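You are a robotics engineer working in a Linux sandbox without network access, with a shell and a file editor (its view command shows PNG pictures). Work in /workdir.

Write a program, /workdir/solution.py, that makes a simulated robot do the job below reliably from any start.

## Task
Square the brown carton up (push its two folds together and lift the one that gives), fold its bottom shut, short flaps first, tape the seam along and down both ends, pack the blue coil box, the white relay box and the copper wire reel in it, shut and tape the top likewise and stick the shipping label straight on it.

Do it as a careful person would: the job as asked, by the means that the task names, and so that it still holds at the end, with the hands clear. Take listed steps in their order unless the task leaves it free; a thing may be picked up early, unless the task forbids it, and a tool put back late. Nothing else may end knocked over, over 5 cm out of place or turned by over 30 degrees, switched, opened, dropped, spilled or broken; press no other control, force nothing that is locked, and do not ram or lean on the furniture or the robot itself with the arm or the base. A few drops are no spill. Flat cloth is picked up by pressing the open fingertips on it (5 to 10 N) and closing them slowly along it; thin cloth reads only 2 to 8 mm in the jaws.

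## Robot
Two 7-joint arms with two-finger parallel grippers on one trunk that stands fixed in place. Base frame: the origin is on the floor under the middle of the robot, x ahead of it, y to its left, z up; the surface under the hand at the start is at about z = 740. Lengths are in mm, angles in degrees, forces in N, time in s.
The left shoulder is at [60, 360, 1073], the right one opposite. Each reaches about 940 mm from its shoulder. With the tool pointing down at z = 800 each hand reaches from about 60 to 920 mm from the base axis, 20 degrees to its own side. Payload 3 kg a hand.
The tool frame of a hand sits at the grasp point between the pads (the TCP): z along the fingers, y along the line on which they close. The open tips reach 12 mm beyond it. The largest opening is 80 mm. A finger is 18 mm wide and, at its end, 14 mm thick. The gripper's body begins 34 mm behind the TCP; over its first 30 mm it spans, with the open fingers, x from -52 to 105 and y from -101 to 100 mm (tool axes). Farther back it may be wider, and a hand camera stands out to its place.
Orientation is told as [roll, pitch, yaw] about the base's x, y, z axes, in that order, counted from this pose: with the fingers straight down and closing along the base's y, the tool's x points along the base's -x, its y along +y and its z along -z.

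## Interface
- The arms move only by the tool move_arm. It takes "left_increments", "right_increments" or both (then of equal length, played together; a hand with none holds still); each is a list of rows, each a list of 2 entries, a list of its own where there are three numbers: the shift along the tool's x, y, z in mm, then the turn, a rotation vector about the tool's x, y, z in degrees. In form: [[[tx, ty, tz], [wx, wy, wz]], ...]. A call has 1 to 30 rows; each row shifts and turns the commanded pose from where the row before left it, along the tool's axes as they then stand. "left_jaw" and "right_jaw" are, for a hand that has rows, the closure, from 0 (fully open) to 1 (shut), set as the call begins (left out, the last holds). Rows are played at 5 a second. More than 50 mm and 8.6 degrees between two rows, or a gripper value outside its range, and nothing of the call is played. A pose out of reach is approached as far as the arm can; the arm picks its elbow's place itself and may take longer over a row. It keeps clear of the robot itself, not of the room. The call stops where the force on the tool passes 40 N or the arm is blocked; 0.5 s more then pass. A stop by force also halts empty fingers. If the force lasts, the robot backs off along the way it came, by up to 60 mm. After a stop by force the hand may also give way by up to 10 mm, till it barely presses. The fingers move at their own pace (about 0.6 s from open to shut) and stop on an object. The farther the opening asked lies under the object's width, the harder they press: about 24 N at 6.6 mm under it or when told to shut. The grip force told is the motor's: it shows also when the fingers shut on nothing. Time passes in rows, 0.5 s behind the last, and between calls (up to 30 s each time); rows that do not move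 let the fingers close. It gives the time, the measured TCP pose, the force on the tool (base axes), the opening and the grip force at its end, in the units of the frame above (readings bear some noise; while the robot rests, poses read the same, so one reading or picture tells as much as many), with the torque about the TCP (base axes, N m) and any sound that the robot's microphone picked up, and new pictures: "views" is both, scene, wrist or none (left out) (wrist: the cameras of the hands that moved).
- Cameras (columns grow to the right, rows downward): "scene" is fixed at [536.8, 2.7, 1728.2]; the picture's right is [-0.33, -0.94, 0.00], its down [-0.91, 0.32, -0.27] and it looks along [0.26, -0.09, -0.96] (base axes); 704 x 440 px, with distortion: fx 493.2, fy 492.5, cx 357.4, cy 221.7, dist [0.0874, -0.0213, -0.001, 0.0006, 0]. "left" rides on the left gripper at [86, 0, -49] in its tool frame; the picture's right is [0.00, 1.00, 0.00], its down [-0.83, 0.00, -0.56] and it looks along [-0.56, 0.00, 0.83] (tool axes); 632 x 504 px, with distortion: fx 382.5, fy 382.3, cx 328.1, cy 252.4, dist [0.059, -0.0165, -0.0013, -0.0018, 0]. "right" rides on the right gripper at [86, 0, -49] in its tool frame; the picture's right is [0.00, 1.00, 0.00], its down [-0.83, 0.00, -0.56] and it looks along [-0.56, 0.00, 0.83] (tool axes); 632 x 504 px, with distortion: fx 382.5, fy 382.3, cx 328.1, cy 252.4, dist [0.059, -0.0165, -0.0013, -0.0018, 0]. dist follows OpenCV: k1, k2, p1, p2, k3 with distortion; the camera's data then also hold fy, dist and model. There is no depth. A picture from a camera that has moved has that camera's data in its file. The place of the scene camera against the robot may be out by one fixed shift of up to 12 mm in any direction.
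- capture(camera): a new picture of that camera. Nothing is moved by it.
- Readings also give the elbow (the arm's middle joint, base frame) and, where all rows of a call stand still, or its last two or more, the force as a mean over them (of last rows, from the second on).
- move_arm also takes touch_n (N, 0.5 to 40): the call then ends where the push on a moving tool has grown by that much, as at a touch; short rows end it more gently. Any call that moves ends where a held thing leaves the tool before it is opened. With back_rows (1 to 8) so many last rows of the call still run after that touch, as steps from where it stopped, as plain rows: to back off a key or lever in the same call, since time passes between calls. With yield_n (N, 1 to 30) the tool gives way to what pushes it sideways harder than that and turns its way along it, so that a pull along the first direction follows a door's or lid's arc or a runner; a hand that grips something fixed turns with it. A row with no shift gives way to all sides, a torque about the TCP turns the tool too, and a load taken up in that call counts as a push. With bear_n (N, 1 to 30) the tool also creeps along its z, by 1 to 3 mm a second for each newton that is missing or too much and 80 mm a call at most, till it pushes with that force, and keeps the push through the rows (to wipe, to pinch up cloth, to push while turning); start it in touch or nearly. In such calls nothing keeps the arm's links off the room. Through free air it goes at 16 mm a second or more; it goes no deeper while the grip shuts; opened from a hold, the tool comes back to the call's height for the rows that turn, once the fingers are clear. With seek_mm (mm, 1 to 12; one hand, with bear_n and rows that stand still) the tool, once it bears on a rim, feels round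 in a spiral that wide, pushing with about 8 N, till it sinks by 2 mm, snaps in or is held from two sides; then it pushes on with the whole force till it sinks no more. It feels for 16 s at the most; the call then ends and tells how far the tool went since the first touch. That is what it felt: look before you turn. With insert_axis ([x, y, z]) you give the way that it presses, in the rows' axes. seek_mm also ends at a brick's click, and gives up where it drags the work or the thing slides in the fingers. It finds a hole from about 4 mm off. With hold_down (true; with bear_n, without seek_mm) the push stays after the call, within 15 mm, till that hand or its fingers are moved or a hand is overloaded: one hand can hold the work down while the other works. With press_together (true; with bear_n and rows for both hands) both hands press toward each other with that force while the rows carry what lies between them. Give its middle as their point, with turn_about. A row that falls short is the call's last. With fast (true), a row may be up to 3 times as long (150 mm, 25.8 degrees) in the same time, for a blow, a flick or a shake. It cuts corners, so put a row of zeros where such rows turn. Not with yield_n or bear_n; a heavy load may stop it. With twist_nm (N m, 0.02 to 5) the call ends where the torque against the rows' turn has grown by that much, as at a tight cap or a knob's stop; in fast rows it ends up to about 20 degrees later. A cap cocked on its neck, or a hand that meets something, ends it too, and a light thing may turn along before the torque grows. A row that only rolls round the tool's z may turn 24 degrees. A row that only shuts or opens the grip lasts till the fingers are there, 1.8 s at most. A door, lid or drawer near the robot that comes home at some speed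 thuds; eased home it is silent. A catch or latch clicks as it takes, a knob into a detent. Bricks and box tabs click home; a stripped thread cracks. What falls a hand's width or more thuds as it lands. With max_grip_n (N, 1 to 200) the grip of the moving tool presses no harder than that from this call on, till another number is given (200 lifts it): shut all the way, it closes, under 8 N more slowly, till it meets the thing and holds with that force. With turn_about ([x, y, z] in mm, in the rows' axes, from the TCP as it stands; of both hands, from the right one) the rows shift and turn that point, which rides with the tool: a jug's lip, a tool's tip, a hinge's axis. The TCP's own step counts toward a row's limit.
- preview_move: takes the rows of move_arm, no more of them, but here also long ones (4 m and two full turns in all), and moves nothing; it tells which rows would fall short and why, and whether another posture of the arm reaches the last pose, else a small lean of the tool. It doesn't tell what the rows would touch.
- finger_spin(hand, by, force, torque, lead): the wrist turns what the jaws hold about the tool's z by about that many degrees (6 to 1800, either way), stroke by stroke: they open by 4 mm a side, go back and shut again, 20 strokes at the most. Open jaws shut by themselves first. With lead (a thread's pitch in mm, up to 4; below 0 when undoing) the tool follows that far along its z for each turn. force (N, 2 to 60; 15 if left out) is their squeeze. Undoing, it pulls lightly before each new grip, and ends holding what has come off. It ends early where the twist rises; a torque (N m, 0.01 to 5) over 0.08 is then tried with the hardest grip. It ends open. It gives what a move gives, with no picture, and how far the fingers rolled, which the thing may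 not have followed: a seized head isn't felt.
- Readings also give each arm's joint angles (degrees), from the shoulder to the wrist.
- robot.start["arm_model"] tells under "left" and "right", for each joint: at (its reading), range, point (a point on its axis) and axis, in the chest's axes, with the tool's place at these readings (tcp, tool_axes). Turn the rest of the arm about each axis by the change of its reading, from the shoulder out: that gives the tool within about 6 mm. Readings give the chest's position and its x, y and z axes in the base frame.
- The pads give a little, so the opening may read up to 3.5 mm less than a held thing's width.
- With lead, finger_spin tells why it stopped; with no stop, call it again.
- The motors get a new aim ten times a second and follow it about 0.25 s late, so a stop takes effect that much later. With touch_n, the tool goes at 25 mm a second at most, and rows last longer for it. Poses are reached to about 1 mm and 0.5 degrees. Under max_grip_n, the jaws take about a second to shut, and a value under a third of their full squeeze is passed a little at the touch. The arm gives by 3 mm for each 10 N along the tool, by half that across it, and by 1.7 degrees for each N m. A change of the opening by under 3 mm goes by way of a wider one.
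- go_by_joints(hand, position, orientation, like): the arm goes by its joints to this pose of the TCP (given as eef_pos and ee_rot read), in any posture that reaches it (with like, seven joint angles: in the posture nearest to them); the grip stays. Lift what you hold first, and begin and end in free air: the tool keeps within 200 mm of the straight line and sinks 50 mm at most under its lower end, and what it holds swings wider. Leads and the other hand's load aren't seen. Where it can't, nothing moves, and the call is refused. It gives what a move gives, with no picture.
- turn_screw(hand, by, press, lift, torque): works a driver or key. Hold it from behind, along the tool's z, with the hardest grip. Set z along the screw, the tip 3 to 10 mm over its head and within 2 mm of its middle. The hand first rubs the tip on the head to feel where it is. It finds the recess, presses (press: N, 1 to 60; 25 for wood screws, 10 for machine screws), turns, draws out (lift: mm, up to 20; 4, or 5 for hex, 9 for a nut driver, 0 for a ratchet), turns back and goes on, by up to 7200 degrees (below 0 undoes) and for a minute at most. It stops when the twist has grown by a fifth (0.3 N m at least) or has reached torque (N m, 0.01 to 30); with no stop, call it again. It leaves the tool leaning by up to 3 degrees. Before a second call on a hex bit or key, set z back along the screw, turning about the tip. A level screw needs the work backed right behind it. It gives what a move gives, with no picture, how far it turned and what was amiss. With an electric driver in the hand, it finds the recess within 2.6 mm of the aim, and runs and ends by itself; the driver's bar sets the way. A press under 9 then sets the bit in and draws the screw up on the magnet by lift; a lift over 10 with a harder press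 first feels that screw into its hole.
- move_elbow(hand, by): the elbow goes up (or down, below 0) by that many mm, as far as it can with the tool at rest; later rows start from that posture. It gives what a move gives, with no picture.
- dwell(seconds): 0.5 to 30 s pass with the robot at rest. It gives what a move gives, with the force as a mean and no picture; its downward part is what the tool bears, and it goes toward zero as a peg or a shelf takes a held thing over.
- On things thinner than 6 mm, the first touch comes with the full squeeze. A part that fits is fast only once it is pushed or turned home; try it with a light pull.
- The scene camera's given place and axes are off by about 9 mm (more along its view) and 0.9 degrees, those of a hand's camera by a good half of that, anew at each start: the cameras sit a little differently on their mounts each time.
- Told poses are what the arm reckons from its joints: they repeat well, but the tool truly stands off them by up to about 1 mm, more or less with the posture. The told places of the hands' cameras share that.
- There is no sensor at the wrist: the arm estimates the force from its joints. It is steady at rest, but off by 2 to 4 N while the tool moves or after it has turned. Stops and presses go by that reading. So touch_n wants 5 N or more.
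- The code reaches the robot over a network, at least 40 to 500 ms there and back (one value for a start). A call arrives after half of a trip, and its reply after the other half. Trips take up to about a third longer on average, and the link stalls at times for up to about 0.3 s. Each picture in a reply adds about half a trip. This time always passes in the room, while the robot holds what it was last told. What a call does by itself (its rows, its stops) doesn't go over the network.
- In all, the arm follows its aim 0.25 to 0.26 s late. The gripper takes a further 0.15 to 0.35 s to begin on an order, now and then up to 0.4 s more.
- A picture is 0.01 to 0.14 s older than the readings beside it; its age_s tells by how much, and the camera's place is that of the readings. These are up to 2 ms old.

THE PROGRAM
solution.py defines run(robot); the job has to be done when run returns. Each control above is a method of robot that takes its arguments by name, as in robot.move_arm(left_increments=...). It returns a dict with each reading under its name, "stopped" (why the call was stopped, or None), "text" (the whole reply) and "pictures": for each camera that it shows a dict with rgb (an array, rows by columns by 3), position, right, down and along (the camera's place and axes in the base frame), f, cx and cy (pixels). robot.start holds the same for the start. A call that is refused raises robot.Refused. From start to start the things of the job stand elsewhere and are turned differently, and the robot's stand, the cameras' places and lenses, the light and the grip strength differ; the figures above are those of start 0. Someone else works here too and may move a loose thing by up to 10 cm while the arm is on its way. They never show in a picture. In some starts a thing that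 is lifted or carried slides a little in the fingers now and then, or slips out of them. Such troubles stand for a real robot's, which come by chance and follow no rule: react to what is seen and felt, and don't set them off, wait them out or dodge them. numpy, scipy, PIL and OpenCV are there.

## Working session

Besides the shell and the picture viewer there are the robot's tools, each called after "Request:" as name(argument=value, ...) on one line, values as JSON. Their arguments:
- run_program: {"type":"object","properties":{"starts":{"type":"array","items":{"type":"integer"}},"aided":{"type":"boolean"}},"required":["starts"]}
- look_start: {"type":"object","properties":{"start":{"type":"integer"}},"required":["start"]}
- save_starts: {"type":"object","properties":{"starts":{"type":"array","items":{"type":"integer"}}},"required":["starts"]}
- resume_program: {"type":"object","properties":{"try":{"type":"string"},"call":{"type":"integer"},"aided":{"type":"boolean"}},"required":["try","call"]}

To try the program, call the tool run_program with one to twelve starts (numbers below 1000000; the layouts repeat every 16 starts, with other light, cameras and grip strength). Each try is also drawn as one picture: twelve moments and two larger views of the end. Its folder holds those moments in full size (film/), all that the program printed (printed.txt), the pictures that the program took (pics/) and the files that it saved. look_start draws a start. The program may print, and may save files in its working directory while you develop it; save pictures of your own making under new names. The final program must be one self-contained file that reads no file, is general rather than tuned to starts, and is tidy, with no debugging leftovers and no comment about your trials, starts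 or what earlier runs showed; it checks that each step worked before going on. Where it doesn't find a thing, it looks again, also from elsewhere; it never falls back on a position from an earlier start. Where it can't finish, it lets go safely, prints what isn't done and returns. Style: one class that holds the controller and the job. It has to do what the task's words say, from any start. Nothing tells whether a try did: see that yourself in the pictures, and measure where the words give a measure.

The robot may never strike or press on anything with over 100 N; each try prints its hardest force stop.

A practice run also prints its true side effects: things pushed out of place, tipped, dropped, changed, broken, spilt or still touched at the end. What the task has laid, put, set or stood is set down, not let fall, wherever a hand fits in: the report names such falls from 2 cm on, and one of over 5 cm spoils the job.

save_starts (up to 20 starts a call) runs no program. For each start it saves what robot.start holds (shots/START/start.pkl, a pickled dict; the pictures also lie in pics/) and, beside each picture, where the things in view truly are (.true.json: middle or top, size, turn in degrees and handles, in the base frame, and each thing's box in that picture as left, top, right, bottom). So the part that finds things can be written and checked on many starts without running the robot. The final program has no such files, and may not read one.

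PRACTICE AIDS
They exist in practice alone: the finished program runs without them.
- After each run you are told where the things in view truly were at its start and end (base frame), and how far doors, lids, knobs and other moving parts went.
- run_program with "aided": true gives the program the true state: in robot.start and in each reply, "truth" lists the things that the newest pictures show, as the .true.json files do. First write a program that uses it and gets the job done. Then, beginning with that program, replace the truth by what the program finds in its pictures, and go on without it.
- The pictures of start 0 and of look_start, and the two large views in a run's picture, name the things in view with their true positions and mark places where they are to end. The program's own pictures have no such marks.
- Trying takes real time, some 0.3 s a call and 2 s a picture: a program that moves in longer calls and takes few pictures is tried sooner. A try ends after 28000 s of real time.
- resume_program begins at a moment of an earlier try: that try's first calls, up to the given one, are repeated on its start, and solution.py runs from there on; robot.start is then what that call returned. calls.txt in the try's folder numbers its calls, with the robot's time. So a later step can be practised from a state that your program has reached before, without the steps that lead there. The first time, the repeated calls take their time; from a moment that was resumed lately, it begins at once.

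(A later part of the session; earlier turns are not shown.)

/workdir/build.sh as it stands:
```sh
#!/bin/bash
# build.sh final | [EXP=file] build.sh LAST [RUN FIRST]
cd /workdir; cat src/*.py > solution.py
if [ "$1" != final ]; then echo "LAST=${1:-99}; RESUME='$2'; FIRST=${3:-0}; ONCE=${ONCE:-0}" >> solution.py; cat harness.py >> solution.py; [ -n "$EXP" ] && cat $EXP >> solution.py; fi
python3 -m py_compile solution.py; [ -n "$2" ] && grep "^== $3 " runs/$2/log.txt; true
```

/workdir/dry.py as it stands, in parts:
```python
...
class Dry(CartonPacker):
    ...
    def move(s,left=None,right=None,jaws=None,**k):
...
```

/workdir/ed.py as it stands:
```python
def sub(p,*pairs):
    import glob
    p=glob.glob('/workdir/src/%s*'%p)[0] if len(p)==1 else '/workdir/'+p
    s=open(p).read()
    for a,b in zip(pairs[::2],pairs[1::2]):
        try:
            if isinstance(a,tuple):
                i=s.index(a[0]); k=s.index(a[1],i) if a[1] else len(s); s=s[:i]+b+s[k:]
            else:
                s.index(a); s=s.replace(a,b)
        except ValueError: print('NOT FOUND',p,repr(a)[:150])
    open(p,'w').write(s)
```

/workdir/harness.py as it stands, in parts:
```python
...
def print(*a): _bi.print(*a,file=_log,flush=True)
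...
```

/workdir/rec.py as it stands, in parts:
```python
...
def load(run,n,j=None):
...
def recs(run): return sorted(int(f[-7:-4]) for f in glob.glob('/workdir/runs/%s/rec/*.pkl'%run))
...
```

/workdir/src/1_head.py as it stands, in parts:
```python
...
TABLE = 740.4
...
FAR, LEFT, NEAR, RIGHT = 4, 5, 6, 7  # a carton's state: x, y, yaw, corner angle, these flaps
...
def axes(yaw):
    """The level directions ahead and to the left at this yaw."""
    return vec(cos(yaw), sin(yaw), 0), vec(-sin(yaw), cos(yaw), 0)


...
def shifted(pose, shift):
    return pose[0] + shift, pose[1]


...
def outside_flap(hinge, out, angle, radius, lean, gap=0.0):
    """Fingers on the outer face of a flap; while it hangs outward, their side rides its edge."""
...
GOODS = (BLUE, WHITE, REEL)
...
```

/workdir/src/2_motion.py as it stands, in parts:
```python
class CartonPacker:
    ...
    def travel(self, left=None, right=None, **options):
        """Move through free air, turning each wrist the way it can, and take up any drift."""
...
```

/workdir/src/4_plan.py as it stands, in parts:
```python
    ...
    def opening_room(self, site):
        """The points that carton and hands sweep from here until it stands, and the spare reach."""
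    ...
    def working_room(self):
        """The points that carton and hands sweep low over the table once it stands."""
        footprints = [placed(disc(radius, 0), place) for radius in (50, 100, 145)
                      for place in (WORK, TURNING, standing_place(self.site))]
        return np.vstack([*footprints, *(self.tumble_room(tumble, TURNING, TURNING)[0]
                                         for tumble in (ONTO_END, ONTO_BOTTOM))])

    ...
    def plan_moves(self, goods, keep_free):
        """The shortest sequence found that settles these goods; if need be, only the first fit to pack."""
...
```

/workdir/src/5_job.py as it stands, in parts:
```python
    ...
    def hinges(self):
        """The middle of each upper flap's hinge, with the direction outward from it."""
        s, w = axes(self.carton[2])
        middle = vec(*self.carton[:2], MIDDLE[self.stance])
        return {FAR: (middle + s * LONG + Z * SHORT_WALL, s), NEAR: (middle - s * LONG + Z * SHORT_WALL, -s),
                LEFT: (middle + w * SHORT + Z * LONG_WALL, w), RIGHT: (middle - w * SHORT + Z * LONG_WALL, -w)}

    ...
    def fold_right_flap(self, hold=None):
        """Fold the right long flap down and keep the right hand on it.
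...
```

Request:
resume_program(try="060_start53", call=106, aided=true)

```text
start 53: the program ran to its end; ended at 334 s after 8 calls; force stops 0; side effects: sp carton left bottom is still touched; sp carton back bottom is still touched; sp carton right bottom is still touched; sp carton front bottom is still touched; picture: runs/065_start53/film.png
truly, at the start (base frame, mm): brown carton middle [799.0, -300.0, 742.0], turned -95.0 degrees; blue coil box middle [705.0, -53.0, 758.0], turned -149.0 degrees; brown carton inside top [755.0, -296.0, 818.0], turned -95.0 degrees; white relay box middle [641.0, 225.0, 757.0], turned 54.0 degrees; copper wire reel middle [701.0, 53.0, 760.0], turned -165.0 degrees; shipping label middle [854.0, 15.0, 815.0], turned -101.0 degrees; brown carton front bottom flap middle [711.0, -292.0, 742.0], turned to 0.0 degrees (shut 90.0, open 0.0); brown carton left bottom flap middle [718.0, -258.0, 748.0], turned to 0.0 degrees (shut 90.0, open 0.0); brown carton back bottom flap middle [698.0, -442.0, 751.0], turned to 0.0 degrees (shut 90.0, open 0.0); brown carton right bottom flap middle [699.0, -477.0, 744.0], turned to -0.0 degrees (shut 90.0, open 0.0); brown carton left wall middle [803.0, -265.0, 748.0], turned to 2.0 degrees (shut 90.0, open 0.0)
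truly, at the end (base frame, mm): brown carton middle [663.0, -210.0, 866.0], turned -27.0 degrees; blue coil box middle [706.0, 163.0, 758.0], turned 150.0 degrees; white relay box middle [601.0, 295.0, 757.0], turned 90.0 degrees; copper wire reel middle [601.0, 189.0, 760.0], turned -165.0 degrees; shipping label middle [854.0, 15.0, 815.0], turned -101.0 degrees; brown carton front bottom flap middle [680.0, -176.0, 917.0], turned to 90.7 degrees (shut 90.0, open 0.0); brown carton back wall middle [737.0, -75.0, 866.0], turned to 91.9 degrees (shut 90.0, open 0.0); brown carton back bottom flap middle [752.0, -45.0, 935.0], turned to -62.1 degrees (shut 90.0, open 0.0); brown carton right bottom flap middle [767.0, -175.0, 905.0], turned to 101.9 degrees (shut 90.0, open 0.0); brown carton left bottom flap middle [630.0, -108.0, 897.0], turned to 115.5 degrees (shut 90.0, open 0.0); brown carton back top flap middle [736.0, -77.0, 778.0], turned to 2.7 degrees (shut 90.0, open 0.0); label feeder middle [886.0, 8.0, 777.0], turned -101.0 degrees; masking tape middle [790.0, 255.0, 752.0], turned -90.0 degrees; leaflet middle [1070.0, -305.0, 873.0], turned -99.0 degrees
truly, parts that move: brown carton front bottom flap turns from 90 (shut) to 0 (open) degrees: 0 at the start, -55.8 to 90.7 on the way, 90.7 at the end; brown carton left bottom flap turns from 90 (shut) to 0 (open) degrees: 0 at the start, 0 to 123.3 on the way, 115.5 at the end; brown carton back bottom flap turns from 90 (shut) to 0 (open) degrees: 0 at the start, -67.9 to 0 on the way, -62.1 at the end; brown carton right bottom flap turns from 90 (shut) to 0 (open) degrees: -0 at the start, -0 to 109.1 on the way, 101.9 at the end; brown carton left wall turns from 90 (shut) to 0 (open) degrees: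 2 at the start, 2 to 87.4 on the way, 87.4 at the end; brown carton back wall turns from 90 (shut) to 0 (open) degrees: 92.6 at the start, 91.9 to 92.7 on the way, 91.9 at the end; brown carton right wall turns from 90 (shut) to 0 (open) degrees: 87.4 at the start, 87.4 to 87.4 on the way, 87.4 at the end; brown carton back top flap turns from 90 (shut) to 0 (open) degrees: -0.1 at the start, -5.7 to 2.8 on the way, 2.7 at the end
```

```bash
cd /workdir; cut -c1-220 runs/065_start53/log.txt
```

```text
[ 689.4 -131.4  -28.9   80.7   65.   -54.8   65.   -55. ]
104 322.2 body l[715 -97 901] e0.7 F[2 2 7] w79.5 r[ 652 -255  972] e0.4 F[-4 -1  0] w40.3  PIC
       [659.0, -213.0, 869.0] -27.0 bbf=-67 btf=-4 bw=92 fbf=-26 ftf=1 lbf=122 rbf=108 rtf=0 rw=87
105 324.5 body l[716 -97 901] e1.4 F[3 3 6] w79.5 r[ 662 -237  985] e1.4 F[-3 -3 -1] w40.3  PIC
       [659.0, -213.0, 873.0] -27.0 bbf=-66 btf=-5 bw=92 fbf=-7 ftf=1 lbf=123 rbf=109 rw=87
106 326.8 body l[716 -97 900] e1.6 F[3 3 7] w79.5 r[ 674 -215  985] e1.4 F[-4 -4  1] w40.3  PIC
       [659.0, -213.0, 873.0] -27.0 bbf=-66 btf=-5 bw=92 fbf=17 ftf=1 lbf=123 rbf=109
107 329.0 body l[715 -98 907] e3.1 F[5 2 2] w79.2 r[ 687 -191  963] e1.9 F[-5 -3  4] w40.3  PIC
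       [661.0, -212.0, 866.0] -27.0 bbf=-64 btf=1 bw=92 fbf=48 lbf=117 rbf=103
108 331.9 body l[716 -97 909] e1.8 F[4 3 3] w79.5 r[ 701 -168  933] e3.3 F[-3 -4  8] w40.3  PIC
       [663.0, -210.0, 866.0] -27.0 bbf=-62 btf=2 bw=91 fbf=90 lbf=115 rbf=101
```

```bash
cd /workdir; cat > /tmp/e.py <<'E'
from ed import sub
sub('5', ('    def fold_right_flap(self, hold=None):','        self.carton[[NEAR, FAR, RIGHT]] = 90'), '''    def fold_right_flap(self):
        """Fold the right long flap down and keep the right hand on it."""
        hinge, out = self.hinges()[RIGHT]
        first = min(self.carton[RIGHT], 80)

        def at(angle, gap=0.0):
            radius = np.interp(angle, [-45, -25, 5, 60], [60, 67, 67, 50])
            return outside_flap(hinge + 20 * axes(self.carton[2])[0], out, angle, radius, 42, gap)

        self.travel(right=[shifted(at(first, 24), 70 * Z), at(first, 24)], jaws={"right": 40})
        self.move(right=[at(angle, -2 * (angle < 50)) for angle in (*np.arange(first, 88, 11), 92, 96)],
                  step=12, rest=2)
''',
'self.fold_right_flap(hold)','self.fold_right_flap()')
E
./py /tmp/e.py; (for L in "0 1 2 3" "4 5 6 7" "8 9 10 11" "12 13 14 15"; do ./py dry.py $L > /tmp/dry_${L%% *}.txt 2>&1 & done; wait); cat /tmp/dry_*.txt | cut -c1-150 | sort | head -120; nproc; cat pdraw.py | head -30
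```

```text
drag:1266 l feeder 6:3
drag:1266 l feeder 8:11
drag:1266 l goods 0:-5
drag:1266 l goods 12:-4
drag:1266 l goods 6:-4
drag:1266 l goods 8:-4
drag:1267 l feeder 0:9
drag:1267 l feeder 6:3
drag:1267 l goods 0:3
drag:1267 l goods 12:-4
drag:1267 l goods 6:-4
drag:1267 l goods 8:-4
drag:1268 l feeder 6:12
drag:1268 l goods 12:4
drag:1268 l goods 6:4
drag:1268 l goods 8:4
fold_right_flap:1535 hands all 4
fold_right_flap:1535 hands all 4
fold_right_flap:1535 hands all 4
fold_right_flap:1535 hands all 4
fold_short_flaps:1516 r reach all 10
fold_short_flaps:1516 r reach all 10
fold_short_flaps:1516 r reach all 10
fold_short_flaps:1516 r reach all 10
overfold:1378 l table all 11
overfold:1378 l table all 11
overfold:1378 l table all 11
overfold:1378 l table all 11
overfold:1379 l table all 9
overfold:1379 l table all 9
overfold:1379 l table all 9
overfold:1379 l table all 9
overfold:1380 l table all 9
overfold:1380 l table all 9
overfold:1380 l table all 9
overfold:1380 l table all 9
overfold:1383 l table all 9
overfold:1383 l table all 9
overfold:1383 l table all 9
overfold:1383 l table all 9
pack:1720 l reach 14:-7
pick:1220 l reach 10:11
pick:1220 l reach 6:3
pick:1220 r reach 13:12
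pick:1223 l reach 13:10
pick:1223 l reach 6:8
pick:1227 l feeder 12:10 13:5 14:8
pick:1227 l feeder 6:4 7:10
pick:1227 l reach 13:0
pick:1227 l reach 1:12
pick:1227 r reach 13:7
pop_open:1353 l table all 12
pop_open:1353 l table all 12
pop_open:1353 l table all 12
pop_open:1353 l table all 12
pop_open:1353 r gun 6:11
pop_open:1354 l table all 9
pop_open:1354 l table all 9
pop_open:1354 l table all 9
pop_open:1354 l table all 9
pop_open:1354 r table all 10
pop_open:1354 r table all 10
pop_open:1354 r table all 10
pop_open:1354 r table all 10
pop_open:1357 l table all 9
pop_open:1357 l table all 9
pop_open:1357 l table all 9
pop_open:1357 l table all 9
pop_open:1365 l table all 9
pop_open:1365 l table all 9
pop_open:1365 l table all 9
pop_open:1365 l table all 9
pop_open:1369 l table all 11
pop_open:1369 l table all 11
pop_open:1369 l table all 11
pop_open:1369 l table all 11
roll_tape:1649 hands all 0
roll_tape:1649 hands all 0
roll_tape:1649 hands all 0
roll_tape:1649 hands all 0
roll_tape:1652 hands all -4
roll_tape:1652 hands all -4
roll_tape:1652 hands all -4
roll_tape:1652 hands all -4
roll_tape:1655 l feeder 6:9
set_down:1238 l reach 13:4
set_down:1239 r feeder 13:12
set_down:1239 r reach 13:10
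set_down:1239 r reach 4:10
set_down:1240 r feeder 13:11
set_down:1240 r reach 13:5
set_down:1240 r reach 4:6
set_down:1243 r reach 13:11
shut:1561 hands all 6
shut:1561 hands all 6
shut:1561 hands all 6
shut:1561 hands all 6
shut:1568 hands all -3
shut:1568 hands all -3
shut:1568 hands all -3
shut:1568 hands all -3
shut:1570 hands all 3
shut:1570 hands all 3
shut:1570 hands all 3
shut:1570 hands all 3
splay:1491 l reach all 10
splay:1491 l reach all 10
splay:1491 l reach all 10
splay:1491 l reach all 10
stick_label:1779 r reach 4:10
stick_label:1780 hands all 0
stick_label:1780 hands all 0
stick_label:1780 hands all 0
stick_label:1780 hands all 0
stick_label:1781 hands all 7
stick_label:1781 hands all 7
stick_label:1781 hands all 7
stick_label:1781 hands all 7
stick_label:1783 hands all 11
stick_label:1783 hands all 11
2
from rec import *
def layout(L):
    d={}
    for s in(L,L+16):
        for f in glob.glob(f'shots/{s}/pics/*.true.json'):
            for t in json.load(open(f))['things']: d[t['name']]=t
    j=CartonPacker(NS(start=pickle.load(open(f'shots/{L}/start.pkl','rb'))))
    for n in(*GOODS,LABEL): j.places[n]=vec(*d[n]['centre'][:2],d[n]['yaw']+90*(n==LABEL))
    c=d['brown carton']; j.carton=vec(*c['centre'][:2],c['yaw']+90,2,0,0,0,0)
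    g=d.get('red tape gun'); j.places[GUN]=vec(*(vec(*g['handles'][0])+57*axes(g['yaw'])[0])[:2],g['yaw']) if g else vec(725,j.carton[1]-385,j.carton[2]+5)
    G=json.load(open('guns.json'))
    if not g and str(L) in G: j.places[GUN]=vec(*G[str(L)])
    m=d.get('masking tape',{'centre':[790,c['centre'][1]+520]})['centre']; j.clutter=[prism(placed(disc(62,35),vec(*m[:2],0)))]; j.table=vec(m[0]-240,-900),vec(1080,m[1]+90)
    return j
def pic(j,pts=(),S=.6):
    im=np.full((int(520*S),int(900*S),3),255,np.uint8); q=lambda p:np.int32(np.stack([(500-p[...,1])*S,(1000-p[...,0])*S],-1))
    for P,col in pts:
        for u in q(P): cv2.circle(im,tuple(map(int,u)),1,col)
    for n,col in zip((*GOODS,LABEL,GUN),((255,0,0),(0,160,0),(0,120,255),(0,0,0),(0,0,255))):
        for so in THINGS[n].solids*(n in j.places): cv2.polylines(im,[cv2.convexHull(q(placed(so,j.places[n])))],True,col)
    cv2.polylines(im,[cv2.convexHull(q(carton_plates(j.carton,j.stance).reshape(-1,3)))],True,(0,90,160))
    cv2.polylines(im,[cv2.convexHull(q(carton_plates(vec(*WORK,90,-62,-62,-62,-62),'upright').reshape(-1,3)))],True,(160,90,160))
    cv2.rectangle(im,tuple(map(int,q(j.table[0]))),tuple(map(int,q(j.table[1]))),(0,0,0))
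    g=level_grid(vec(760,50,TABLE),(120,220),2.); 
    for u in q(g[abs(distances(g,j.clutter))<1]): im[min(u[1],im.shape[0]-1),u[0]]=0
    return im
if __name__=='__main__':
    ims=[]
    for L in map(int,sys.argv[1:]):
        j=layout(L); j.site=j.choose_site(); a=j.opening_room(j.site)[0]; b=j.working_room()
```

```bash
cd /workdir; grep -hE "^[0-9]+ |Error" /tmp/dry_*.txt; cat > /tmp/t.py <<'E'
from rec import *
n=recs('060_start17')[-1]; j=load('060_start17',n); print(n,j.places,j.stance,j.carton,getattr(j,'site',None))
t=time.time()
keep=np.vstack([j.opening_room(j.site)[0], j.working_room()]); keep=keep[keep[:,2]<TABLE+65]
for m in j.plan_moves(GOODS,keep): print(m[0].__name__,*m[1:])
print(time.time()-t)
E
cp /tmp/t.py t2.py; ./py t2.py; rm t2.py; grep -E "FAILED|Trying|==" runs/060_start17/log.txt | head
```

```text
54 {'shipping label': array([824.4, 174.6, -18.1]), 'tape gun': array([ 727.5, -592. ,   -9.3]), 'blue coil box': array([629.4, 361.1,  30. ]), 'white relay box': array([659.5, 270. ,  30.2]), 'copper wire reel': array([900.6, -27.7,  -0. ])} lying [ 727.5 -207.2    0.8    2.     0.    -0.    -0.     0. ] [ 682. -155.    8.]
shift copper wire reel [705. 195.   0.] namespace(hand='right', lean=-50, shift=0.0, depth=14, heading=195, opening=72) namespace(hand='right', lean=-50, shift=0.0, depth=14, heading=225, opening=72)
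0.13926911354064941
== 0 find the things call 0 t 0.0 cpu 1
== 1 make room call 4 t 16.2 cpu 23
Trying to make room: the copper wire reel has moved
Trying to make room: the copper wire reel has moved
Trying to make room: there is no room to arrange the goods
Trying to make room: there is no room to arrange the goods
Trying to make room: there is no room to arrange the goods
Trying to make room: there is no room to arrange the goods
Trying to make room: there is no room to arrange the goods
Trying to make room: there is no room to arrange the goods
```

```bash
cd /workdir; ONCE=4 ./build.sh 10
```

```text
(no output)
```

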